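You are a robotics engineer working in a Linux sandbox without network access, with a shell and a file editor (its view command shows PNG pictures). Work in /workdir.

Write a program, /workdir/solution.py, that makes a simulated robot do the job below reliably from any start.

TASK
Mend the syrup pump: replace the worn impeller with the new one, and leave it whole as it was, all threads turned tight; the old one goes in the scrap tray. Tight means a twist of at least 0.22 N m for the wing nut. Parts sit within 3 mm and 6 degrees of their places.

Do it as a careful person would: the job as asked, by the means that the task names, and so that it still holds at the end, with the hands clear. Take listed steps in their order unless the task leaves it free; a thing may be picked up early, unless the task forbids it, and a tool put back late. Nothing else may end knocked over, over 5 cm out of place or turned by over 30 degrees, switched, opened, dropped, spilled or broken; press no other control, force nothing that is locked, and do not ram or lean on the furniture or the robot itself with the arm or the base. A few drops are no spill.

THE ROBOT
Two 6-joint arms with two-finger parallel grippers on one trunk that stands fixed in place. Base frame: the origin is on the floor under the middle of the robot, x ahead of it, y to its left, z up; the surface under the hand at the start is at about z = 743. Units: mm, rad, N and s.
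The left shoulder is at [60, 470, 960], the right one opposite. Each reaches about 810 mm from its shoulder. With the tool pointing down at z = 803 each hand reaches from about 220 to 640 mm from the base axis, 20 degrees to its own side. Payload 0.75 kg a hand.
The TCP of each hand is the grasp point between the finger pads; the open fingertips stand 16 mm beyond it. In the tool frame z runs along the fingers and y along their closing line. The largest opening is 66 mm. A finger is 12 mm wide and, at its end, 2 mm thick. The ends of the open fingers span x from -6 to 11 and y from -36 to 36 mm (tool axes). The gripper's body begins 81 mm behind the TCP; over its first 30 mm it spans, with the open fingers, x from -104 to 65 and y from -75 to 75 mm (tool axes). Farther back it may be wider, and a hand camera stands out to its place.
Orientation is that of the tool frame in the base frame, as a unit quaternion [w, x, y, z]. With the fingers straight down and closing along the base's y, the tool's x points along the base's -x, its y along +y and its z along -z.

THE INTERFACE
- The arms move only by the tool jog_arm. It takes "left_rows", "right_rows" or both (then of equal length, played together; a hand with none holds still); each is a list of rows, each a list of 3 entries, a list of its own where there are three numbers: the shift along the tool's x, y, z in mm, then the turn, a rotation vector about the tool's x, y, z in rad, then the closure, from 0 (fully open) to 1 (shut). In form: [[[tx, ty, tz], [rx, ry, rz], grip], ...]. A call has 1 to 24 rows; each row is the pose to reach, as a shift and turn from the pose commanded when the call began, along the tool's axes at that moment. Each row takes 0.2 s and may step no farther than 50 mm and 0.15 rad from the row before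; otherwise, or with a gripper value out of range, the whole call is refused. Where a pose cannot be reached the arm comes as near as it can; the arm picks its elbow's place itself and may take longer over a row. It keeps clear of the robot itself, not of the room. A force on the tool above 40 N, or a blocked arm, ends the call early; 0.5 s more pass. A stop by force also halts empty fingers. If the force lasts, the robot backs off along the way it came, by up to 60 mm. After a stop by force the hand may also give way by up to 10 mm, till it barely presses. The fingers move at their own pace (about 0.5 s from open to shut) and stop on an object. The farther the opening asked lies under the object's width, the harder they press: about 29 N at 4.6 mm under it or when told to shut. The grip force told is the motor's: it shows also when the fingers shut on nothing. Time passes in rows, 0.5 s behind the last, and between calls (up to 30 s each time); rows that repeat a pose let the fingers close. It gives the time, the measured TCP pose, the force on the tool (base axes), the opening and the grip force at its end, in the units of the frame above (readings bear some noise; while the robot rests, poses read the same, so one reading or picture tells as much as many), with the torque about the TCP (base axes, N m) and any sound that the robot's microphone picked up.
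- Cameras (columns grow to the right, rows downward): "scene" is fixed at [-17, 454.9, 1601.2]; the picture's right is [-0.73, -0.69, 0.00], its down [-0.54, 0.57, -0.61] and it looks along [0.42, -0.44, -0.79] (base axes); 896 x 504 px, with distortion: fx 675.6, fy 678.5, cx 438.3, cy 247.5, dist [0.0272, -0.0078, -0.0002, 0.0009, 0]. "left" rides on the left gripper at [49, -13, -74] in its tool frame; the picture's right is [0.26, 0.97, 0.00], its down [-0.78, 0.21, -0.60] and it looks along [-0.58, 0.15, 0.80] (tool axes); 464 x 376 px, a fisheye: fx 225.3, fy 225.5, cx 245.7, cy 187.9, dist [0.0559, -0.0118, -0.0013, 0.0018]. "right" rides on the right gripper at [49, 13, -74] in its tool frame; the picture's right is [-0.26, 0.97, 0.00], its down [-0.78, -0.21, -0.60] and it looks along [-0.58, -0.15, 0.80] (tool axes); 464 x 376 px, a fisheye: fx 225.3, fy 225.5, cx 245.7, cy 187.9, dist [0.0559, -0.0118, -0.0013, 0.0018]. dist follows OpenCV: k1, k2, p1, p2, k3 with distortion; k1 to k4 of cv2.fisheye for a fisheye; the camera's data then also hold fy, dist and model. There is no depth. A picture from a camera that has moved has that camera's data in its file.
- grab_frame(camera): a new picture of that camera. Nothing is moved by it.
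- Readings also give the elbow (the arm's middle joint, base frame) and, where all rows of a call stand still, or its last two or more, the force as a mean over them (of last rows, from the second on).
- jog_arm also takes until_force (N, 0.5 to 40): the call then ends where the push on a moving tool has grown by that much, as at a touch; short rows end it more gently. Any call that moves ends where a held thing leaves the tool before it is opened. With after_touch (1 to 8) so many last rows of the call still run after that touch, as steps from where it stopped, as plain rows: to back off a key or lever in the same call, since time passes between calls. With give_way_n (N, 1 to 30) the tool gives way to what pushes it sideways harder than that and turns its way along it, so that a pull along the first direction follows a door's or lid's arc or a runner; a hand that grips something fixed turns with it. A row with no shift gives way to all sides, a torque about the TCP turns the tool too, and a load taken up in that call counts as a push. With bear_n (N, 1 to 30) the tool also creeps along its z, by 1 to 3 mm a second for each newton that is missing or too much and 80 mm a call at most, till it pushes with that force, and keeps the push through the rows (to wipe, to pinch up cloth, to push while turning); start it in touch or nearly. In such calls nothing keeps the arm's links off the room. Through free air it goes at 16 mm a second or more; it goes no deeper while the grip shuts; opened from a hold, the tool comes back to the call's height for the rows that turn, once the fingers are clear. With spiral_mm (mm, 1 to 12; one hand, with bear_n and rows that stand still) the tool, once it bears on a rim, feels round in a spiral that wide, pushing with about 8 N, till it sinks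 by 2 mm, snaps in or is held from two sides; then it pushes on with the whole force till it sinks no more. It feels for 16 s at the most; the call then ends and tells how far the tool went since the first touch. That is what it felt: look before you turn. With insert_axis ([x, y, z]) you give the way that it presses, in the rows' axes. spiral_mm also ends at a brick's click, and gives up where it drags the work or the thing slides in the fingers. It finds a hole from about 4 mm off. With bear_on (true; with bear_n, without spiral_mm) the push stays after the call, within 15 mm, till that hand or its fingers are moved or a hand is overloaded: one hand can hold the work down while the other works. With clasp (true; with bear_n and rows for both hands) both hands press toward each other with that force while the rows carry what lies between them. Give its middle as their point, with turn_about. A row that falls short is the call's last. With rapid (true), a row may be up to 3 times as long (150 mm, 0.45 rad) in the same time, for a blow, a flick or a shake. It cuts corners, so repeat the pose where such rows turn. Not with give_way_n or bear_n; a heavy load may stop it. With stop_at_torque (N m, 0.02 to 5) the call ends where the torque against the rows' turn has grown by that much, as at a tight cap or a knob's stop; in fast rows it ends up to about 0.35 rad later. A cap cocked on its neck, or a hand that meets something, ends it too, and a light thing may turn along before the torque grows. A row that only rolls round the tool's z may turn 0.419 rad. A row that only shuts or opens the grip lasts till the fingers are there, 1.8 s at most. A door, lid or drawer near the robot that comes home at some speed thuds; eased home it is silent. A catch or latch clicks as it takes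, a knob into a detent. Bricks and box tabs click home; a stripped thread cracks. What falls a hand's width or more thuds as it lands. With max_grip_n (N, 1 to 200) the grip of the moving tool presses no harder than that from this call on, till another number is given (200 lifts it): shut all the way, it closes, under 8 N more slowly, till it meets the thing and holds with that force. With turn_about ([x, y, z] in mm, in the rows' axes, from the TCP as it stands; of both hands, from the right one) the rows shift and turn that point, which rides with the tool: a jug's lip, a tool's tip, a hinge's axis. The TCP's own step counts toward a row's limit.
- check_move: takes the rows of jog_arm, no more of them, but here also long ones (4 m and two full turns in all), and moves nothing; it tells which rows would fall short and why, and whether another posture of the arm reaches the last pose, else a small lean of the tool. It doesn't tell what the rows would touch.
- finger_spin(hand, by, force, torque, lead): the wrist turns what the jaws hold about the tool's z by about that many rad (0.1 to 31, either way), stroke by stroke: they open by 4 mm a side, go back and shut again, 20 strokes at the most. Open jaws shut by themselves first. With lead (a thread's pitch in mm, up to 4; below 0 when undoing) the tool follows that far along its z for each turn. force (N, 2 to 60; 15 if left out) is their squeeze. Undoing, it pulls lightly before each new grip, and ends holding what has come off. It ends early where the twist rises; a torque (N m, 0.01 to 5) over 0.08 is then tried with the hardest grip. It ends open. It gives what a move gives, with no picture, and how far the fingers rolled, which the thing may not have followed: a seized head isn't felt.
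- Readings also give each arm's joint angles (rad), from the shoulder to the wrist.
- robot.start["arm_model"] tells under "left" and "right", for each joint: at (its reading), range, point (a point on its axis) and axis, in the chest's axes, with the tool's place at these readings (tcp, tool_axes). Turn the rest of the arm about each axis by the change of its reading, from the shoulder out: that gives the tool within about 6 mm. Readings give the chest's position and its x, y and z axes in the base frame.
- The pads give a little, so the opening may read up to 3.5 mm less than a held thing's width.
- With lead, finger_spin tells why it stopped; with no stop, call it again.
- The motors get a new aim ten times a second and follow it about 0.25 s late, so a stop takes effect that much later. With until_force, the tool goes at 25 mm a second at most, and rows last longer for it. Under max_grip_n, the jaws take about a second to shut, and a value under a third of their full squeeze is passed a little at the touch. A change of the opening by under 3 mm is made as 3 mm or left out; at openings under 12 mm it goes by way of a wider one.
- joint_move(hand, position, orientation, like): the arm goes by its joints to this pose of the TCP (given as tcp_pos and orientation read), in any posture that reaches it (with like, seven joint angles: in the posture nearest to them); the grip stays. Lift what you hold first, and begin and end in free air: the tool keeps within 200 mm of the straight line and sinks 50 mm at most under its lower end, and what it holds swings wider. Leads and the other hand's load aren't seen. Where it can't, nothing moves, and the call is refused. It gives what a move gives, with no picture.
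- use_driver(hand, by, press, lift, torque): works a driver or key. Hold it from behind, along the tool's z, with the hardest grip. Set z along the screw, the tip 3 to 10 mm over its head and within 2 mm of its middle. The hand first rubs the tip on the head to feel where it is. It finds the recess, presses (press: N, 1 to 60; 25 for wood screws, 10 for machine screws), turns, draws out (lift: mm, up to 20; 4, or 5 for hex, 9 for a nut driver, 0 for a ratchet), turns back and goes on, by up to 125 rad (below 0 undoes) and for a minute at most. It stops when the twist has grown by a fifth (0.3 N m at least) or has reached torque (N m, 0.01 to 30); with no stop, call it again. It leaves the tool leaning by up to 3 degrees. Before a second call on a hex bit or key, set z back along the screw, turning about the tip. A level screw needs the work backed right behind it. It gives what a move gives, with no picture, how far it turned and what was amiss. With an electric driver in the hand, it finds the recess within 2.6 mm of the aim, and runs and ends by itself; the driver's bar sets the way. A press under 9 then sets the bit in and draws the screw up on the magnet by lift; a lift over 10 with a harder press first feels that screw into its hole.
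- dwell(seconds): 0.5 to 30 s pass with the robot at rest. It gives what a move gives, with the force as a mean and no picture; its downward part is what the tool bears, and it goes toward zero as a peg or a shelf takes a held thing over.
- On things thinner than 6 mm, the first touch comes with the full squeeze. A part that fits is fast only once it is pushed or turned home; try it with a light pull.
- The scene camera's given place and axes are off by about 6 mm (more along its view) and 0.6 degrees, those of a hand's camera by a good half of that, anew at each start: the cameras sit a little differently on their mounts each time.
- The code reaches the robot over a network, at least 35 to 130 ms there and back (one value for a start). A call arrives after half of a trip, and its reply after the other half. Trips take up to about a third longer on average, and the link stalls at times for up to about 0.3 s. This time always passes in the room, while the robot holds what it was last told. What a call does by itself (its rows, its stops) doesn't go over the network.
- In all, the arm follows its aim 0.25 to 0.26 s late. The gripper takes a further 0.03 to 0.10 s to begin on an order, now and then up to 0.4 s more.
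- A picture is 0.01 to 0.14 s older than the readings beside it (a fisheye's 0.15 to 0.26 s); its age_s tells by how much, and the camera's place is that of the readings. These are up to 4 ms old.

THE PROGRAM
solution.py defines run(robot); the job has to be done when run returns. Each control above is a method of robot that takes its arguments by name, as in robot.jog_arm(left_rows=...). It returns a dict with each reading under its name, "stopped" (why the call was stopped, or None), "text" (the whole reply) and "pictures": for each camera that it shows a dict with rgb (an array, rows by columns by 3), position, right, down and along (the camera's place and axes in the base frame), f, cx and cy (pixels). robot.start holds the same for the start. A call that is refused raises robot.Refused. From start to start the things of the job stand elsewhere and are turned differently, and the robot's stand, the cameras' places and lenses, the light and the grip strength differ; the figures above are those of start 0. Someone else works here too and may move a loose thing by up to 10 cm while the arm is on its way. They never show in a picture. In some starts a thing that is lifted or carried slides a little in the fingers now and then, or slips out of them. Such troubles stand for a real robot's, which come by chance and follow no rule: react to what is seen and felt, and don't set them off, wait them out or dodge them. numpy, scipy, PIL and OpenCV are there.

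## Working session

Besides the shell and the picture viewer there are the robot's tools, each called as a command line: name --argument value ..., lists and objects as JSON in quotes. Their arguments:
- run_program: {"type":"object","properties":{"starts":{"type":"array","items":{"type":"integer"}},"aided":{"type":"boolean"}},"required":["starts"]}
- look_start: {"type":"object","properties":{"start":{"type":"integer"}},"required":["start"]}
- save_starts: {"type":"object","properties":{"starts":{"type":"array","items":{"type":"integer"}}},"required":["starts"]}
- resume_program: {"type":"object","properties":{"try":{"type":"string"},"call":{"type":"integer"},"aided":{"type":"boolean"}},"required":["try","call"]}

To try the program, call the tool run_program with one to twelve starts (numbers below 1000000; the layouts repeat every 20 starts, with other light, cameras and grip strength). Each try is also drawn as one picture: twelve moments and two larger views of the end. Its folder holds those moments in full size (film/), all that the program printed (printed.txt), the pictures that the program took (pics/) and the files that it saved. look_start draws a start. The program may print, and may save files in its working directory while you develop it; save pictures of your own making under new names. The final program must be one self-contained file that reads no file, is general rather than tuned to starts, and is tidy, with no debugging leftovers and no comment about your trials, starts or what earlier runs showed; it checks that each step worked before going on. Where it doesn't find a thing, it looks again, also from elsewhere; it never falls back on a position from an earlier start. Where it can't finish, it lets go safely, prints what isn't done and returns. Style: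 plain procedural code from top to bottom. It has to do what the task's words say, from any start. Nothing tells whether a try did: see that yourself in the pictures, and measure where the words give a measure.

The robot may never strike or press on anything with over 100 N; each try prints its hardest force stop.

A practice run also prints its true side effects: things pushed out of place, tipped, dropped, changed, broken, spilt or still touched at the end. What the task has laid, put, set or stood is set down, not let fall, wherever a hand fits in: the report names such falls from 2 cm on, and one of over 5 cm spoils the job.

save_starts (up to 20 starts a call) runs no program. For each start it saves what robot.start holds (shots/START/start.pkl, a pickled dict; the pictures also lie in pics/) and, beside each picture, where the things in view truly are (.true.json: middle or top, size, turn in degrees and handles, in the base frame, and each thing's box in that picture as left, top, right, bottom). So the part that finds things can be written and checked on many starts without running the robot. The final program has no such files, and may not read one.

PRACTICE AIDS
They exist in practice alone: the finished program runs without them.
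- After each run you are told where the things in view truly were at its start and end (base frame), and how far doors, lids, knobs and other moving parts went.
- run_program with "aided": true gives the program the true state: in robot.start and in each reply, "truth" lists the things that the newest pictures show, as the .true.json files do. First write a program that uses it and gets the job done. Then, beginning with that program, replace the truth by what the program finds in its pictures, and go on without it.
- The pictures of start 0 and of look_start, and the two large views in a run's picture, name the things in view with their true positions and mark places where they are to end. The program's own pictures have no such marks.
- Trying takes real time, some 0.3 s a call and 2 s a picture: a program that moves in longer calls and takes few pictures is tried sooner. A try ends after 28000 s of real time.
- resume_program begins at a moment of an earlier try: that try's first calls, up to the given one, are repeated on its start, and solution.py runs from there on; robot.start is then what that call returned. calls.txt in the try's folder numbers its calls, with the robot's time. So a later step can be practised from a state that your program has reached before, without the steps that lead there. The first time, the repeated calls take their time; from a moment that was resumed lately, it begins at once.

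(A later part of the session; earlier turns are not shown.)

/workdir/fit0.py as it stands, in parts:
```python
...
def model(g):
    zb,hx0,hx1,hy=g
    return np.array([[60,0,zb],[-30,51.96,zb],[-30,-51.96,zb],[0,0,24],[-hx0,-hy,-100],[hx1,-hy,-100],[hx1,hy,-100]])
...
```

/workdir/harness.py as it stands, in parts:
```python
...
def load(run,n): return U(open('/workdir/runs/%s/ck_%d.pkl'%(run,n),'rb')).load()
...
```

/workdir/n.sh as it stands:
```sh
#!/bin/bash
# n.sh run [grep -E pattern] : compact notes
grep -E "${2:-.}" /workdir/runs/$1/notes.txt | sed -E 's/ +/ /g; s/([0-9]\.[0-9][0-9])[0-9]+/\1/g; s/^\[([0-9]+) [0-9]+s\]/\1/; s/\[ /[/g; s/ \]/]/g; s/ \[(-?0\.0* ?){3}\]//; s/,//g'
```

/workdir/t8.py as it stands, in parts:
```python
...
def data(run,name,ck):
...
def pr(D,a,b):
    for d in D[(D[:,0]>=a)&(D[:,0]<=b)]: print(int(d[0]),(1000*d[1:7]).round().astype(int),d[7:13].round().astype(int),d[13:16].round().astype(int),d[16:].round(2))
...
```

```bash
cd /workdir && cat > s.sh <<'E'
#!/bin/bash
# s.sh run : step summary;  s.sh run a b [exclude regex] : notes between calls
cd /workdir; r=$(basename $(ls -d runs/$1* | tail -1))
if [ -z "$2" ]; then
for d in runs/$1*; do r=$(basename $d); echo "== $r: $(grep CHECKPOINT $d/notes.txt | sed -E 's/^\[([0-9]+) .*CHECKPOINT ([0-9]+).*/\2@\1/' | xargs) short:$(grep -c 'out of reach app' $d/notes.txt)"
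./n.sh $r "TROUBLE|>>|Error|File|REFUSED" | grep -v "out of reach app\|torque grew" | cut -c1-150 | head -12; done
else ./n.sh $r | awk -v a=$2 -v b=$3 '$1>=a && $1<=b' | grep -vE "${4:-XXX}" | cut -c1-125; fi
E
chmod +x s.sh; ./s.sh 021 444 534 "anchor|settle|shut"; ./s.sh 021 655 671 "anchor|settle|shut";  ./s.sh 021 780 802 "shut"
```

```text
444 seat cover 0.58 [0.18 -0.11 -0.09 -0.01 0.00 0.00]
444 CHECKPOINT 12 turn wing nut 1 tight
446 see wing nut 0.46 [1.41 0.63 -1.70 -0. 0.00 -0.01]
448 see wing nut 0.54 [-0.12 0.14 0.01 -0. 0. 0.00]
454 held 0.48 [-0.11 0.36 -0.28 0.00 -0.00 0.01]
456 held 0.45 [0.01 -0.02 -0.01 0.00 -0.00 -0.01]
462 slide 0.00 0 [0.3 0.3 7.5 -0.2 -0.1 0.2] [8.3 6.6 -0.8]
463 slide 1.10 0 [-0.4 0.6 6.6 0.7 -0.4 0.2] [1.8 3.2 -3.1]
464 slide 2.00 0 [-1.5 -0.2 5.2 0.5 0.4 0.2] [2.0 2.3 3.6]
465 slide 2.50 0 [-1.5 0. 2.3 -0.5 1.4 0.7] [-8.4 -5.8 0.1]
466 slide 2.00 0 [-1.5 0. 2.3 -0.4 1. 0.7] [-4.4 -2.9 5.5]
467 slide 3.50 0 [-1.3 0.1 2.2 -0.4 1. 0.7] [-1.3 -0.8 12.2]
468 slide 4.90 0 [-1.3 0.1 2.2 -0.4 1. 0.2] [-5.4 -3.5 11.7]
469 slide 5.00 1 [-1.3 0.1 2.1 -0.4 1. -0.2] [-5.9 -3.2 13.0]
470 start [0.56 1.11 3.59] [-0.5 0.5 10.8] 0.05 12.90
471 start [1.06 0.98 3.39] [0.7 2.0 10.6] 0.04 12.90
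472 start [1.37 0.39 2.79] [-2.7 -2.6 8.2] 0.08 12.90
473 start [0.85 0.29 2.49] [-4.2 -1.7 8.0] 0.08 12.90
474 slide 0.00 0 [0.2 0.5 -3.2 0.4 -1.3 0.6] [-4.7 -2.5 -15.6]
475 slide 2.40 0 [0.1 0.3 -1.7 -0.4 0.1 0.5] [-6.2 -3.9 -17.7]
476 slide 4.40 0 [0.1 0.3 -1.6 -0.2 -0.2 -0.] [-1.5 -0.7 -17.5]
477 slide 7.30 0 [0.2 0.3 -0.7 -0.2 0.7 -0.] [-6.0 -3.6 -19.5]
478 slide 9.00 1 [0.2 0.3 -0.6 -0.1 0.3 -0.] [-2.4 -1.6 -20.0]
481 nut 0.84 0.55 [-0.53 -0.13 4.73 0.00 0.00 1.97]
484 nut 0.99 0.73 [-0.17 0.25 4.51 -0. -0. 1.98]
488 nut 0.95 0.60 [-0.28 -0.16 4.15 0.00 -0. 1.26]
492 nut 0.90 0.57 [-0.55 -0.26 2.57 0.00 0. 1.97]
494 nut 0.99 0.74 [-0.17 0.09 3.17 -0. -0. 1.96]
499 nut 0.89 0.54 [-0.40 0.03 3.34 0. -0. 1.24]
504 nut 0.86 0.54 [-0.27 -0.15 1.94 0.00 0.00 1.99]
509 nut 0.98 0.73 [-0.18 0.14 1.57 -0.00 -0. 2.00]
511 slow [-0.02 0.11 0.06] 12.90 -3.24
512 slow [0.2 -0.1 0.01] 12.90 1.26
513 slow [0.21 -0.17 0.01] 12.90 -0.01
514 slow [0.23 -0.21 0.1] 12.90 5.13
515 slow [-0.06 -0.02 0.11] 12.90 3.53
517 nut 0.97 0.59 [-0.36 -0.31 1.11 0.00 -0.00 1.24]
523 slow [-0.15 0.22 0.04] 12.90 0.75
524 slow [-0.12 0.18 0.06] 12.90 7.88
525 slow [-0.03 0.01 0.06] 12.90 1.58
526 slow [0.26 -0.26 0.02] 12.90 -2.92
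527 slow [0.21 -0.29 0.36] 13.30 18.74
528 >> jog_arm {'stopped': 'stopped in row 8 (right hand): the torque grew by the amount asked; the commanded pose is now the
528 tight [0.13 -0.05 0.02] 13.70 1962.00 -1.04
529 tight [0.1 0.14 0.33] 13.30 1963.00 22.95
530 tight [-0.32 -0.12 0.39] 13.70 1981.00 29.95
531 tight [-0.09 -0.28 0.64] 13.70 1991.00 44.96
533 nut 0.98 0.51 [-0.14 -0.13 -0.01 0. 0. 2.98]
534 CHECKPOINT 13 turn wing nut 2 tight
655 nut 1.00 0.53 [-0.34 0.52 0.01 0.00 -0. 0.39]
659 nut 0.93 0.65 [0.07 -0.40 -0.02 0.00 -0. 0.38]
662 slow [-0.09 0.32 0.04] 12.90 -1.81
663 slow [0.15 -0.06 0.17] 12.90 9.88
664 slow [0.16 -0.12 0.27] 12.90 14.69
665 >> jog_arm {'stopped': 'stopped in row 8 (right hand): the torque grew by the amount asked; the commanded pose is now the
665 tight [0.16 -0.14 0.02] 13.70 2066.00 -0.42
666 tight [0.19 -0.06 0.31] 13.70 2068.00 22.57
667 tight [0.29 -0.05 0.45] 13.70 2087.00 28.57
668 tight [0.31 0.01 0.54] 13.70 2105.00 35.57
670 nut 0.99 0.54 [-0.54 -0.08 0.91 0.00 -0.00 1.28]
671 CHECKPOINT 14 turn wing nut 3 tight
780 slow [-0.09 0.07 0.08] 12.90 4.44
781 slow [0.34 -0.22 0.02] 12.90 -2.08
782 slow [0.23 -0.27 0.07] 12.90 0.57
783 slow [0.16 -0.22 0.12] 12.90 3.67
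784 slow [0.19 -0.18 0.08] 12.90 1.27
786 anchor 0.47 [2. 2. -2. 4. -10. 16.]
786 nut 1.00 0.61 [0.56 0.29 -0.35 -0.00 -0. 1.49]
789 settle 2 [-0.9 0.5 -0.8 -0.3 -0. 0.5]
790 anchor 0.46 [-0. 1. -5. 9. -1. 8.]
790 nut 0.93 0.72 [0.11 -0.18 1.38 0. -0. 1.48]
792 settle 2 [0.9 -0.7 -0.4 -0.4 -0.1 -0.]
794 slow [-0.2 0.18 0.02] 12.90 -3.02
795 slow [0.03 -0.22 0.15] 12.90 11.44
796 slow [-0.1 0.14 0.25] 13.30 8.14
797 slow [0.34 -0.06 0.38] 13.30 20.31
798 slow [0.12 -0.27 0.54] 13.70 36.23
799 >> jog_arm {'right hand out of reach approached as far as the arm can': "row 1 (row 1: the arm can't take that pose from 
800 anchor 0.52 [-2. 3. -4. 11. -9. 6.]
800 nut 0.99 0.61 [-0.17 0.56 -0.34 -0.00 0.00 1.62]
801 >> jog_arm {'right hand out of reach approached as far as the arm can': 'row 3 (row 3: joint 6 at its end (1 is at the sh
802 >> jog_arm {'right hand out of reach approached as far as the arm can': 'row 1 (row 1: joint 6 at its end (1 is at the sh
```

```bash
cd /workdir && python -c "
from t8 import *
D=data('021_start2','right',('020_start2',313))
pr(D,784,804); print(D[D[:,0]<795,6].min(),D[D[:,0]<795,6].max())
L=pickle.load(open('runs/021_start2/log.pkl','rb'))
for c in (798,799,801): print(c,[np.round(r[1][2],2) for r in L[c-313][1]['right_rows']],L[c-313][2]['time_s'],[v for k,v in L[c-313][2].items() if 'allow' in k or 'reach' in k])
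job=harness.load('020_start2',313); print(job.arms[1].model['range'],job.arms[1].offsets,job.arms[0].offsets)
" | sed -E 's/ +/ /g; s/np.float64//g'; ./s.sh 021 313 443 "anchor|settle|tray" | cut -c1-90
```

```text
784 [ 934 377 1733 17 1028 2791] [ -1 -18 0 5 5 1] [ 2 -1 -7] [-0.03 -0.26 0.08]
785 [ 934 377 1733 17 1031 -2955] [ -1 -18 0 5 2 -12] [ 3 0 -3] [ 0.05 0.02 -0.06]
787 [ 934 377 1733 17 1031 -1059] [ -1 -18 0 4 3 -2] [ 3 0 -3] [ 0.04 -0.03 -0.01]
788 [ 935 379 1717 17 1040 -1054] [ 2 12 -1 3 1 -5] [-9 1 0] [-0.09 -0.25 0.03]
789 [ 935 379 1723 17 1038 -1059] [ 3 13 4 4 1 -3] [1 0 2] [-0.01 0.1 0.05]
791 [ 942 382 1723 10 1037 -1040] [ 1 15 4 4 -6 -6] [-1 -1 3] [ 0.08 0.27 -0.02]
792 [ 942 384 1723 12 1030 -1042] [-1 13 4 3 -4 -8] [-2 0 4] [-0.07 0.27 0.05]
793 [ 941 384 1723 12 1030 -1044] [ 0 13 4 3 -4 -6] [-2 1 1] [-0.02 0.18 0.07]
794 [ 939 384 1723 7 1025 -147] [ 2 14 3 8 2 -3] [ 2 -2 2] [0.03 0.27 0.02]
795 [ 935 384 1723 7 1026 738] [ 6 14 3 9 1 11] [-2 -3 4] [-0.16 -0.15 0.15]
796 [ 935 384 1726 3 1031 1641] [ 6 14 0 13 -5 8] [-3 -2 8] [0.06 0.16 0.25]
797 [ 941 384 1726 5 1025 2529] [ 0 13 1 11 0 20] [-6 -2 1] [ 0.15 -0.31 0.38]
798 [ 941 384 1726 5 1025 2759] [ 0 13 1 11 0 36] [-6 -1 2] [-0.15 -0.26 0.54]
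799 [ 941 384 1726 7 1026 2731] [ 0 13 1 8 -1 -5695] [-1 1 -1] [-0.05 -0.25 0.1 ]
801 [ 935 384 1726 16 1019 3035] [ 6 13 1 -1 7 -4224] [ 3 -1 3] [-0.09 0.26 0.24]
802 [ 929 384 1730 26 1016 3035] [ 20 -30 17 -26 -8 -2152] [4 0 6] [-0.25 0.21 0.28]
803 [ 925 384 1730 35 1016 3035] [ 34 -47 38 -53 -30 -596] [3 1 8] [-0.33 0.32 0.27]
804 [ 920 382 1730 45 1014 3035] [ 51 -65 64 -84 -57 -5327] [5 2 8] [-0.31 0.31 0.25]
-2.971 2.943
798 [(0.0), (0.06), (0.12), (0.18), (0.25), (0.25)] 1302.6 [[0.175, -5.76]]
799 [(-0.0), (-0.38), (-0.77), (-1.15), (-1.54), (-1.92), (-2.3), (-2.69), (-3.07), (2.83), (2.44), (2.06), (1.68), (1.29), (0.91), (0.52), (0.52)] 1304.4 ["row 1 (row 1: the arm can't take that pose from this posture; short by 0.0 mm and 0.07 rad)", [0.175, -5.76]]
801 [(0.0), (0.35), (0.71), (1.06), (1.42), (1.77), (1.77)] 1305.9 ['row 3 (row 3: joint 6 at its end (1 is at the shoulder); short by 3.0 mm and 0.367 rad)', [0.0, -6.109]]
[[-3.05433, 3.05433], [-1.81514, 1.22173], [0.0, 0.0], [0.03491, 3.10669], [-3.05433, 3.05433], [-1.8326, 2.19911], [-3.05433, 3.05433]] [ 0.01 0.003 0.005 -0.019 0.002 0.064] [ 0.018 0.008 -0.003 -0.043 0.012 -0.015]
318 leans [np.float64(0.44) np.float64(0.38)]
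326 shut worn impeller 19.50 29.20
327 slide 0.00 0 [-0.4 0.3 -30.9 0.2 -0.4 -0.5] [1.7 1.9 -12.0]
328 slide 2.90 0 [-0.4 0.2 -30.8 0.1 0.5 -0.] [0.8 1.9 -13.2]
329 slide 5.90 0 [-0.5 0.2 -30.7 -0.1 -0.1 -0.1] [0.9 -0.8 -18.5]
330 slide 8.80 0 [-0.5 0.2 -30.6 -0.6 0.1 -0.2] [0.1 -2.3 -19.4]
331 slide 11.00 1 [-0.1 0.5 -29.8 -0.2 0.4 -1.] [0.7 0.6 -13.2]
332 slide 11.00 2 [0.1 0.4 -25.1 1.4 -1.2 0.] [-6.8 -8.4 -2.9]
333 slide 10.70 2 [0.2 0.9 -23.2 0.1 -0.5 -0.] [-1.6 -4.0 -4.9]
334 slide 11.00 3 [0. 0.9 -22.6 0.2 -0. 0.4] [0.9 0.7 -12.1]
335 slide 11.00 4 [-0.1 1.1 -22.2 -0.1 -0.1 -0.2] [-4.9 -5.9 -9.5]
336 slide 11.00 5 [0.1 0.9 -17.5 1.9 -1.4 0.] [-9.5 -11.9 -2.9]
337 slide 10.70 5 [0.2 1.2 -12.2 1.6 -1.2 0.5] [-6.9 -8.4 -1.5]
338 slide 10.00 5 [0.6 1.6 -7. 1.4 -0.8 0.5] [-7.4 -8.9 -4.4]
339 slide 9.30 5 [3.1 4.9 3.9 4.4 -3.8 -0.1] [1.6 0.4 -5.5]
343 held 0.67 [1.00 -1.35 1.44 -0.01 -0.01 0.01]
346 slide 0.00 0 [0.4 1.1 23.6 -0.1 -0.4 -0.5] [-9.6 -17.2 0.5]
347 slide 0.10 0 [-0.3 -0.5 17.9 -1.6 0.5 -0.5] [-1.8 -2.6 1.9]
348 slide 0.00 0 [0.7 1.4 16.8 1.3 -1.1 -0.6] [7.4 10.8 9.6]
349 slide 1.20 0 [0.7 1.4 16.8 1.3 -1.1 -0.6] [2.6 4.1 8.1]
350 slide 3.20 0 [0.6 1.3 17. 0.8 -0. 0.8] [-3.4 -6.6 6.6]
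351 slide 5.30 0 [0.6 1.3 16.8 0.9 -0.4 1.1] [5.1 8.6 11.5]
352 slide 6.00 1 [0.5 1.2 16.8 0.4 -0.3 1.1] [-5.7 -8.5 10.4]
355 CHECKPOINT 9 put the new impeller on the shaft
358 see new impeller 0.79 [-0.90 2.70 2.68 0.01 0.02 -0.01]
360 see new impeller 0.79 [-0.43 -0.21 0.03 -0.00 -0. -0.00]
364 shut new impeller 19.50 29.20
367 held 0.67 [-0.61 0.40 0.48 0.00 -0.01 0.00]
369 held 0.64 [0.31 -0.07 -0.48 0.00 -0.00 -0.00]
375 slide 0.00 0 [0.4 -0.3 9. 0.8 -0.3 0.3] [1.3 1.8 3.7]
376 slide 1.00 0 [-0.1 -0.6 7.4 0.1 0.1 0.3] [-1.3 -1.8 3.4]
377 slide 1.80 0 [-0. -0.5 5.2 0. 0.7 0.3] [1.5 1.3 3.9]
378 slide 2.20 0 [0. -0.2 2.8 -1.3 0.1 -1.5] [0.7 0.3 2.7]
379 slide 2.60 0 [-0.4 -0. -0.6 -0.7 0.2 -0.6] [0.8 1.2 4.1]
380 slide 0.00 0 [-0.2 0.2 8. -0.7 0.3 -0.2] [1.5 1.3 13.0]
381 slide 2.70 0 [-0.1 0.2 7.9 -0.1 -0.2 -0.2] [0.1 0.2 15.2]
382 slide 5.60 0 [0.4 0.1 5.6 0.9 -0.9 -0.5] [0.9 0.9 16.1]
383 slide 7.10 0 [0.2 0.2 4.4 1.2 -0.5 -0.5] [-1.7 -2.6 13.9]
384 slide 9.30 0 [0.1 -0. 2.3 1.6 -1.3 -0.5] [-2.0 -2.0 17.1]
385 slide 10.80 0 [0.1 0.1 2.2 1.6 -1.3 -0.5] [0.7 0.5 20.8]
386 slide 13.70 0 [0.1 -0.1 -0.6 1.6 -1.2 -0.5] [2.4 2.9 21.0]
389 CHECKPOINT 10 press the new impeller home
391 seat new impeller 0.63 [-0.01 -0.14 10.11 0.00 0.00 0.00]
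393 slide 0.00 0 [0.2 0.4 13.3 -0.4 0.3 0.3] [-4.8 -7.1 1.4]
394 slide 0.20 0 [0.8 1. 13.3 0.3 -0.2 0.3] [1.4 0.9 9.4]
395 slide 3.20 0 [-1.5 -0.9 5.8 -1.8 1.4 0.4] [-0.5 0.2 2.2]
396 slide 1.00 0 [-1. -0.5 4.4 -0.3 0.4 0.4] [0.5 0.5 15.9]
397 slide 3.00 0 [-1. -0.6 4.5 0.6 -0.5 0.4] [-1.3 -0.5 20.3]
398 slide 6.10 0 [-1. -0.6 4.4 0.8 -0.9 0.4] [-0.8 -0.3 21.2]
399 slide 9.00 0 [-1. -0.6 4.4 0.8 -0.9 0.4] [-1.6 -2.0 26.0]
400 slide 12.00 0 [-0.9 -0.6 4.3 0.9 -1.2 0.5] [1.1 1.1 30.7]
401 slide 14.90 0 [-0.9 -0.7 4.3 0.9 -1.2 0.5] [-4.9 -4.1 34.4]
402 slide 17.90 0 [-0.9 -0.7 4.3 0.9 -1.2 0.5] [-1.6 -3.1 37.0]
405 seat new impeller 0.58 [-0.08 -0.26 0.93 0.00 -0.00 0.00]
405 CHECKPOINT 11 put the cover on
408 see cover 0.77 [0.01 -0.47 -1.12 0. -0. 0.00]
410 see cover 0.71 [-0.14 0.06 0.31 0. 0.00 0.00]
412 shut cover 32.80 29.10
416 held 0.55 [0.40 -0.00 1.39 0.00 0.00 -0.00]
422 held 0.56 [-0.19 -0.15 0.13 -0. 0.00 0.00]
425 slide 0.00 0 [0.8 0.2 14.5 0.3 0.4 -0.9] [1.1 1.0 0.0]
426 slide 0.60 0 [0.6 -1.2 12.4 -0.1 0.2 -0.9] [0.8 1.4 0.5]
427 slide 0.60 0 [-0.1 -0. 10.7 -0.2 -0.3 0.] [1.6 0.5 -0.6]
428 slide 0.90 0 [0. -0.3 8.4 -0.2 -0.3 0.] [0.9 0.3 -1.2]
429 slide 0.80 0 [-0.1 -0.1 6.7 -0.2 -0.3 0.] [2.1 0.6 -0.3]
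430 slide 1.10 0 [-0.9 -0.3 4.9 0.7 -0.3 0.8] [0.2 2.0 -1.0]
431 slide 1.30 0 [-0.7 -0.3 1.5 -0.8 0.8 0.8] [-4.8 -4.4 -2.9]
432 slide 0.40 0 [-0. 0.8 -0. 0.7 -0.3 -0.4] [1.1 0.6 -0.9]
433 slide 0.00 0 [-0.4 0.1 5.8 0.9 -0.6 -0.4] [0.4 0.8 0.1]
434 slide 1.20 0 [-0.6 -0.1 4. 0.7 -0.3 -0.4] [-7.5 -7.7 0.1]
435 slide 1.90 0 [-0.1 0. 3.8 -0.2 -0.2 0.1] [-8.1 -7.7 2.9]
436 slide 3.80 0 [-0.1 0. 3.8 0.2 -0.1 0.1] [-8.3 -6.7 6.3]
437 slide 5.80 0 [-0.1 0.2 3.9 0. 0.3 0.1] [-8.5 -7.5 9.0]
438 slide 7.80 0 [-0.1 0.2 3.8 -0.6 0.5 0.1] [-6.1 -5.4 12.7]
439 slide 8.00 1 [-0.1 0.2 3.8 -0.6 0.5 0.1] [-5.9 -5.0 13.0]
```

```bash
cd /workdir && wc -l src/*.py && cat src/a_geometry.py src/d_motion.py
```

```text
  107 src/a_geometry.py
   84 src/b_shapes.py
  186 src/c_vision.py
  271 src/d_motion.py
  195 src/e_calibrate.py
  276 src/f_work.py
  136 src/g_nuts.py
  185 src/h_job.py
   10 src/z_debug.py
 1450 total
"""Mend the syrup pump: swap the worn impeller for the new one and close it tight.

Every part is found by fitting its outline to the hand cameras' pictures. The pump
doubles as the target on which each arm's joint offsets are calibrated.
Poses are 4x4 matrices; units are mm, rad, N and N m.
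"""
from types import SimpleNamespace

import cv2
import numpy as np
from scipy.optimize import least_squares
from scipy.spatial import ConvexHull
from scipy.spatial.transform import Rotation

SIDE = {"left": 1, "right": -1}
JOINTS = [0, 1, 3, 4, 5, 6]
UP = np.array([0.0, 0.0, 1.0])
TWIST = 2.88
GIVE = np.array([0, 1 / 180e3, 1 / 250e3, 0, 1 / 100e3, 0])
CELL = 3
CELLS = np.moveaxis(np.mgrid[180:660:CELL, -900:900:CELL], 0, 2).astype(float)


class Failed(Exception):
    """A step could not be completed."""


class Stopped(Failed):
    """The robot ended a move early."""


# ---------------------------------------------------------------- geometry

def shift(x=0.0, y=0.0, z=0.0):
    pose = np.eye(4)
    pose[:3, 3] = x, y, z
    return pose


def turn(x=0.0, y=0.0, z=0.0):
    pose = np.eye(4)
    pose[:3, :3] = cv2.Rodrigues(np.array([x, y, z], float))[0]
    return pose


def to_pose(six):
    return shift(*six[:3]) @ turn(*six[3:6])


def to_poses(sixes):
    poses = np.tile(np.eye(4), (len(sixes), 1, 1))
    poses[:, :3, 3], poses[:, :3, :3] = sixes[:, :3], Rotation.from_rotvec(sixes[:, 3:]).as_matrix()
    return poses


def to_six(pose):
    return np.r_[pose[:3, 3], Rotation.from_matrix(pose[:3, :3]).as_rotvec()]


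def inv(pose):
    return np.linalg.inv(pose)


def apply(pose, points):
    return np.asarray(points, float) @ pose[:3, :3].T + pose[:3, 3]


def norm(vectors):
    return np.linalg.norm(vectors, axis=-1)


def unit(vectors):
    return vectors / np.maximum(norm(vectors), 1e-9)[..., None]


def wrap(angle, period=2 * np.pi):
    return (angle + period / 2) % period - period / 2


def yaw_of(pose):
    return np.arctan2(pose[1, 0] - pose[0, 1], pose[0, 0] + pose[1, 1])


def tilt_of(pose):
    return np.arccos(np.clip(pose[2, 2], -1, 1))


def grid(*axes):
    return np.stack(np.meshgrid(*axes, indexing="ij"), -1).reshape(-1, len(axes))


def project(view, points):
    """Pixels of points that are given in the camera's frame."""
    radius = np.maximum(norm(points[..., :2]), 1e-9)
    angle = np.minimum(np.arctan2(radius, points[..., 2]), 1.6 if view.fisheye else 0.9)
    t = angle if view.fisheye else np.tan(angle)
    gain = t * np.polyval(view.lens, t * t) / radius
    return points[..., :2] * gain[..., None] * view.focal + view.centre


def sample(image, pixels, outside=0.0):
    """Values of an image at a two-dimensional array of pixels."""
    pixels = pixels.astype(np.float32)
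    return np.concatenate([cv2.remap(image, pixels[k:k + 30000], None, cv2.INTER_LINEAR, borderValue=outside)
                           for k in range(0, len(pixels), 30000)])


# ---------------------------------------------------------------- the arms

def pointing(point, heading, lean=(0.0, 0.0)):
    """A tool pose with the fingers down and the hand camera looking toward the heading."""
    return shift(*point) @ turn(*lean[:2]) @ turn(z=heading) @ turn(y=np.pi)


def bearing(arm, point):
    return np.arctan2(point[1] - arm.shoulder[1], point[0] - arm.shoulder[0])


def stretch(arm, point):
    return norm(point[:2] - arm.shoulder[:2])


def to_polar(arm, pose):
    """Bearing, stretch, height, lean about x and y, and wrist roll of a tool pose."""
    point, back = pose[:3, 3], -pose[:3, 2]
    lean = unit(np.cross(UP, back)) * np.arctan2(norm(back[:2]), back[2])
    heading = yaw_of(turn(*-lean) @ pose @ turn(y=np.pi))
    return np.r_[bearing(arm, point), stretch(arm, point), point[2], lean[:2], wrap(heading - bearing(arm, point))]


def from_polar(arm, polar):
    point = arm.shoulder[:2] + polar[1] * np.array([np.cos(polar[0]), np.sin(polar[0])])
    return pointing([*point, polar[2]], polar[0] + polar[5], polar[3:5])


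def forward(arm, angles):
    """The tool's pose at these joint angles, and its Jacobian."""
    model, pose, points, axes = arm.model, arm.chest, [], []
    for j, angle in zip(JOINTS, angles):
        point, axis = np.array(model["point"][j]), unit(np.array(model["axis"][j]))
        points.append(apply(pose, point))
        axes.append(pose[:3, :3] @ axis)
        pose = pose @ shift(*point) @ turn(*axis * (angle - model["at"][j])) @ shift(*-point)
    pose = pose @ shift(*model["tcp"]) @ arm.tool_turn
    return pose, np.c_[np.cross(axes, pose[:3, 3] - points), 200 * np.array(axes)].T


def gap(pose, goal):
    """Shift and turn from a pose to a goal in base axes, the turn as an arc of 200 mm radius."""
    return np.r_[goal[:3, 3] - pose[:3, 3], 200 * to_six(goal @ inv(pose))[3:]]


def joints_for(arm, pose):
    """Joint angles, elbow up, that put the tool at this pose."""
    polar = to_polar(arm, pose)
    way = np.sign(arm.model["axis"][0][2])
    angles = np.array([way * polar[0], 0.2, 1.8, 0.0, 1.1, -way * polar[5]])
    for _ in range(30):
        now, jacobian = forward(arm, angles)
        miss = gap(now, pose)
        if norm(miss) < 0.01:
            break
        angles += np.clip(np.linalg.solve(jacobian.T @ jacobian + 25 * np.eye(6), jacobian.T @ miss), -0.4, 0.4)
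    return angles


def read_pose(job, arm):
    w, x, y, z = job.reading[arm.name + "_orientation"]
    return shift(*job.reading[arm.name + "_tcp_pos"]) @ turn(*Rotation.from_quat([x, y, z, w]).as_rotvec())


def read_joints(job, arm):
    return np.array(job.reading[arm.name + "_joint angles"])[JOINTS]


def opening(job, arm):
    return job.reading[arm.name + "_grip_width"]


def joint_error(arm, angles, offsets):
    """What takes a pose as read to the pose as it truly is."""
    return forward(arm, angles + offsets)[0] @ inv(forward(arm, angles)[0])


def tool_pose(job, arm):
    return joint_error(arm, read_joints(job, arm), arm.offsets) @ read_pose(job, arm)


def push_on(job, arm):
    """The upward force on the tool, with the joints' friction in it."""
    return job.reading[arm.name + "_ft_force"][2]


def make_arm(job, name):
    """An arm's model and state.

    offsets take its joint readings to the truth, and bias takes wanted readings to commands.
    drag is how far a command has to lead a joint, for each mm of stretch; way is where each last went.
    goal is the true pose last asked for, and aim the pose that was commanded for it.
    """
    model = job.reading["arm_model"][name]
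    chest = shift(*job.reading["chest position"]) @ turn(*to_six_of_axes(job.reading["chest axes"]))
    arm = SimpleNamespace(
        name=name, model=model, chest=chest, tool_turn=turn(*to_six_of_axes(model["tool_axes"])),
        shoulder=apply(chest, model["point"][1]), offsets=np.zeros(6), calibration=np.zeros(6),
        drag=np.zeros(6), width=66.0, cast=None, parked=False, load=None)
    accept_pose(job, arm)
    arm.given_mount = inv(arm.aim) @ make_view(job.reading["pictures"][name]).camera
    arm.mount = arm.given_mount
    return arm


def accept_pose(job, arm):
    """Start commanding afresh from where the arm stands."""
    arm.aim, arm.goal, arm.trail = read_pose(job, arm), tool_pose(job, arm), read_joints(job, arm)
    arm.bias, arm.way = np.zeros(6), np.zeros(6)


def to_six_of_axes(axes):
    return Rotation.from_matrix(np.transpose(axes)).as_rotvec()


def call(job, control, **arguments):
    reply = getattr(job.robot, control)(**arguments)
    if "left_tcp_pos" in reply:
        job.reading = reply
    return reply


def jog(job, arm, aims, **options):
    """Play commanded poses, one a row. Raises Stopped if the robot ends them early."""
    for k in range(0, len(aims), 24):
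        steps = [to_six(inv(arm.aim) @ aim).round(5) for aim in aims[k:k + 24]]
        rows = [[s[:3].tolist(), s[3:].tolist(), float(np.clip(1 - arm.width / 66, 0, 1))] for s in steps]
        stopped = call(job, "jog_arm", **{arm.name + "_rows": rows}, **options)["stopped"]
        arm.aim = arm.aim @ to_pose(steps[-1])
        if stopped:
            accept_pose(job, arm)
            raise Stopped(stopped)


def drive(job, arm, poses, rest=1, press=0.0):
    """Go through true poses, one a row, leading the joints by their drag and by an upward press. Then rest."""
    aims, strain = [], press * GIVE * forward(arm, read_joints(job, arm))[1][2]
    for pose in poses:
        angles = joints_for(arm, pose) - arm.offsets + arm.bias
        arm.way = np.where(abs(angles - arm.trail) > 0.0011, np.sign(angles - arm.trail), arm.way)
        arm.trail = np.clip(arm.trail, angles - 0.001, angles + 0.001)
        aim = forward(arm, angles + strain + arm.way * arm.drag * stretch(arm, pose[:3, 3]))[0]
        last = (aims or [arm.aim])[-1]
        step = to_six(inv(last) @ aim)
        count = int(max(norm(step[:3]) / 48, norm(step[3:]) / 0.148)) + 1
        aims += [last @ to_pose(step * (k + 1) / count) for k in range(count)]
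    arm.goal, arm.parked = poses[-1], False
    jog(job, arm, aims + aims[-1:] * rest)


def path(arm, start, end, step):
    """Poses from start to end, swung round the shoulder and clear of the wrist's end stop."""
    a, b = to_polar(arm, start), to_polar(arm, end)
    d = b - a
    length = norm(d[:3] * [max(a[1], b[1]), 1, 1])
    count = int(max(length / step, (abs(d[0] + d[5]) + norm(d[3:5])) / 0.135)) + 1
    return [from_polar(arm, a + d * (k + 1) / count) for k in range(count)]


def move(job, arm, *poses, step=25.0, rest=2):
    """Go through these true poses, easing into the last."""
    rows = [arm.goal]
    for pose in poses:
        rows += path(arm, rows[-1], pose, step)
    drive(job, arm, rows[1:-1] + path(arm, *rows[-2:], min(step, 9)), rest)


def correct(job, arm, gain, height=True):
    """Add a share of the tool's miss to the bias; with the height left alone, the heavy joints rest."""
    jacobian = forward(arm, read_joints(job, arm))[1]
    miss = gap(tool_pose(job, arm), arm.goal)
    used = np.array([True, height, height, True, True, True])
    weights = np.array([1, 1, height, 0.1, 0.1, 0.3])
    arm.bias[used] += gain * np.linalg.lstsq(jacobian[:, used] * weights[:, None], miss * weights, rcond=None)[0]


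def keep_on_line(job, arm):
    """Add the tool's miss to the bias, all but its miss in height."""
    miss = gap(tool_pose(job, arm), arm.goal) * [0.6, 0.6, 0, 0.8, 0.8, 0.5]
    arm.bias += np.linalg.solve(forward(arm, read_joints(job, arm))[1], miss)


def settle(job, arm, goal, across=1.0, along=1.2, tries=8):
    """Move to a pose nearby and correct till the tool is there. Gives whether it got there."""
    for k in range(tries + 1):
        miss = gap(tool_pose(job, arm), goal)
        level = abs(miss[2]) < along and norm(miss[3:5]) < 4
        there = level and norm(miss[:2]) < across and abs(miss[5]) < 6 * across
        if there or k == tries:
            note("settle", k, miss.round(1))
            arm.bias += joints_for(arm, arm.goal) - joints_for(arm, goal)
            arm.goal = goal
            return there
        correct(job, arm, 0.75 if k else 1.0, height=k == 0 or not level)
        move(job, arm, goal, step=8, rest=1)


def wiggle(pose, size, phase):
    """Poses that circle round this one and twist to and fro about the vertical."""
    point = pose[:3, 3]
    return [shift(*point + size * np.array([np.cos(a + phase), np.sin(a + phase), 0]))
            @ turn(z=0.025 * size * np.sin(2 * a)) @ shift(*-point) @ pose for a in np.arange(1, 8) * 0.9]


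def slide(job, arm, goal, force, step=1.5, wiggles=0):
    """Go straight up or down to a pose with no more than this force, wiggling where the way is barred.

    Gives how far short it ends; the tool then still presses.
    """
    rise = gap(tool_pose(job, arm), goal)[2]
    way, short, press, barred = np.sign(rise), abs(rise), 0.0, 0
    while short > 0 and barred < wiggles + 2 and abs(push_on(job, arm)) < 35:
        if press < 5:
            keep_on_line(job, arm)
        pose = shift(z=way * (step - short)) @ goal
        shake = wiggle(pose, min(1 + 0.4 * barred, 3.5), 2.4 * barred) if wiggles and press > 0.9 * force else []
        drive(job, arm, [*shake, pose], rest=1, press=way * press)
        gain = short - way * gap(tool_pose(job, arm), goal)[2]
        note("slide", round(press, 1), barred, gap(goal, tool_pose(job, arm)).round(1), job.reading[arm.name + "_ft_force"])
        short, press = short - gain, np.clip(press + step - 0.7 * gain, 0, force)
        barred += press == force
    return max(short, 0)


def ease(job, arm):
    """Stop pressing, and stay at this height."""
    drive(job, arm, [shift(z=-gap(tool_pose(job, arm), arm.goal)[2]) @ arm.goal])


def roll(job, arm, angle, step=0.4, **options):
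    """Roll the wrist once the fingers are set; a positive angle does a right-hand thread up."""
    count = int(abs(angle) / step) + 1
    arm.goal = arm.goal @ turn(z=angle)
    jog(job, arm, [arm.aim @ turn(z=angle * k / count) for k in [*range(count + 1), count]], **options)


def set_opening(job, arm, width, **options):
    arm.width = width
    jog(job, arm, [arm.aim], **options)
    return opening(job, arm)


def overreach(arm, pose):
    """How much too far out a tool pose lies for the arm; below zero it is in reach."""
    wrist = apply(pose, [0, 0, -200]) - arm.shoulder
    return norm(wrist[:2]) - np.sqrt(594 ** 2 - wrist[2] ** 2)


def raised(arm, pose, height):
    """The pose at this height at least, drawn in toward the shoulder as far as that needs."""
    pose = shift(z=max(height - pose[2, 3], 0)) @ pose
    return shift(*unit(arm.shoulder[:2] - pose[:2, 3]) * max(overreach(arm, pose), 0)) @ pose


def travel(job, arm, goal):
    """Go up, across and down to a pose, with the other arm out of the way."""
    for other in job.arms:
        if other is not arm and not other.parked:
            park(job, other)
    clear = job.pump[2, 3] + 95
    if norm(gap(arm.goal, goal)[:2]) < 40:
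        clear = min(clear, max(arm.goal[2, 3], goal[2, 3]))
    move(job, arm, raised(arm, arm.goal, clear), raised(arm, goal, clear), raised(arm, goal, 0), step=30, rest=3)


def park(job, arm):
    home = pointing(arm.shoulder + [270, 90 * SIDE[arm.name], 90], 0.0)
    move(job, arm, raised(arm, arm.goal, job.pump[2, 3] + 110), home, step=35, rest=0)
    arm.parked = True
```

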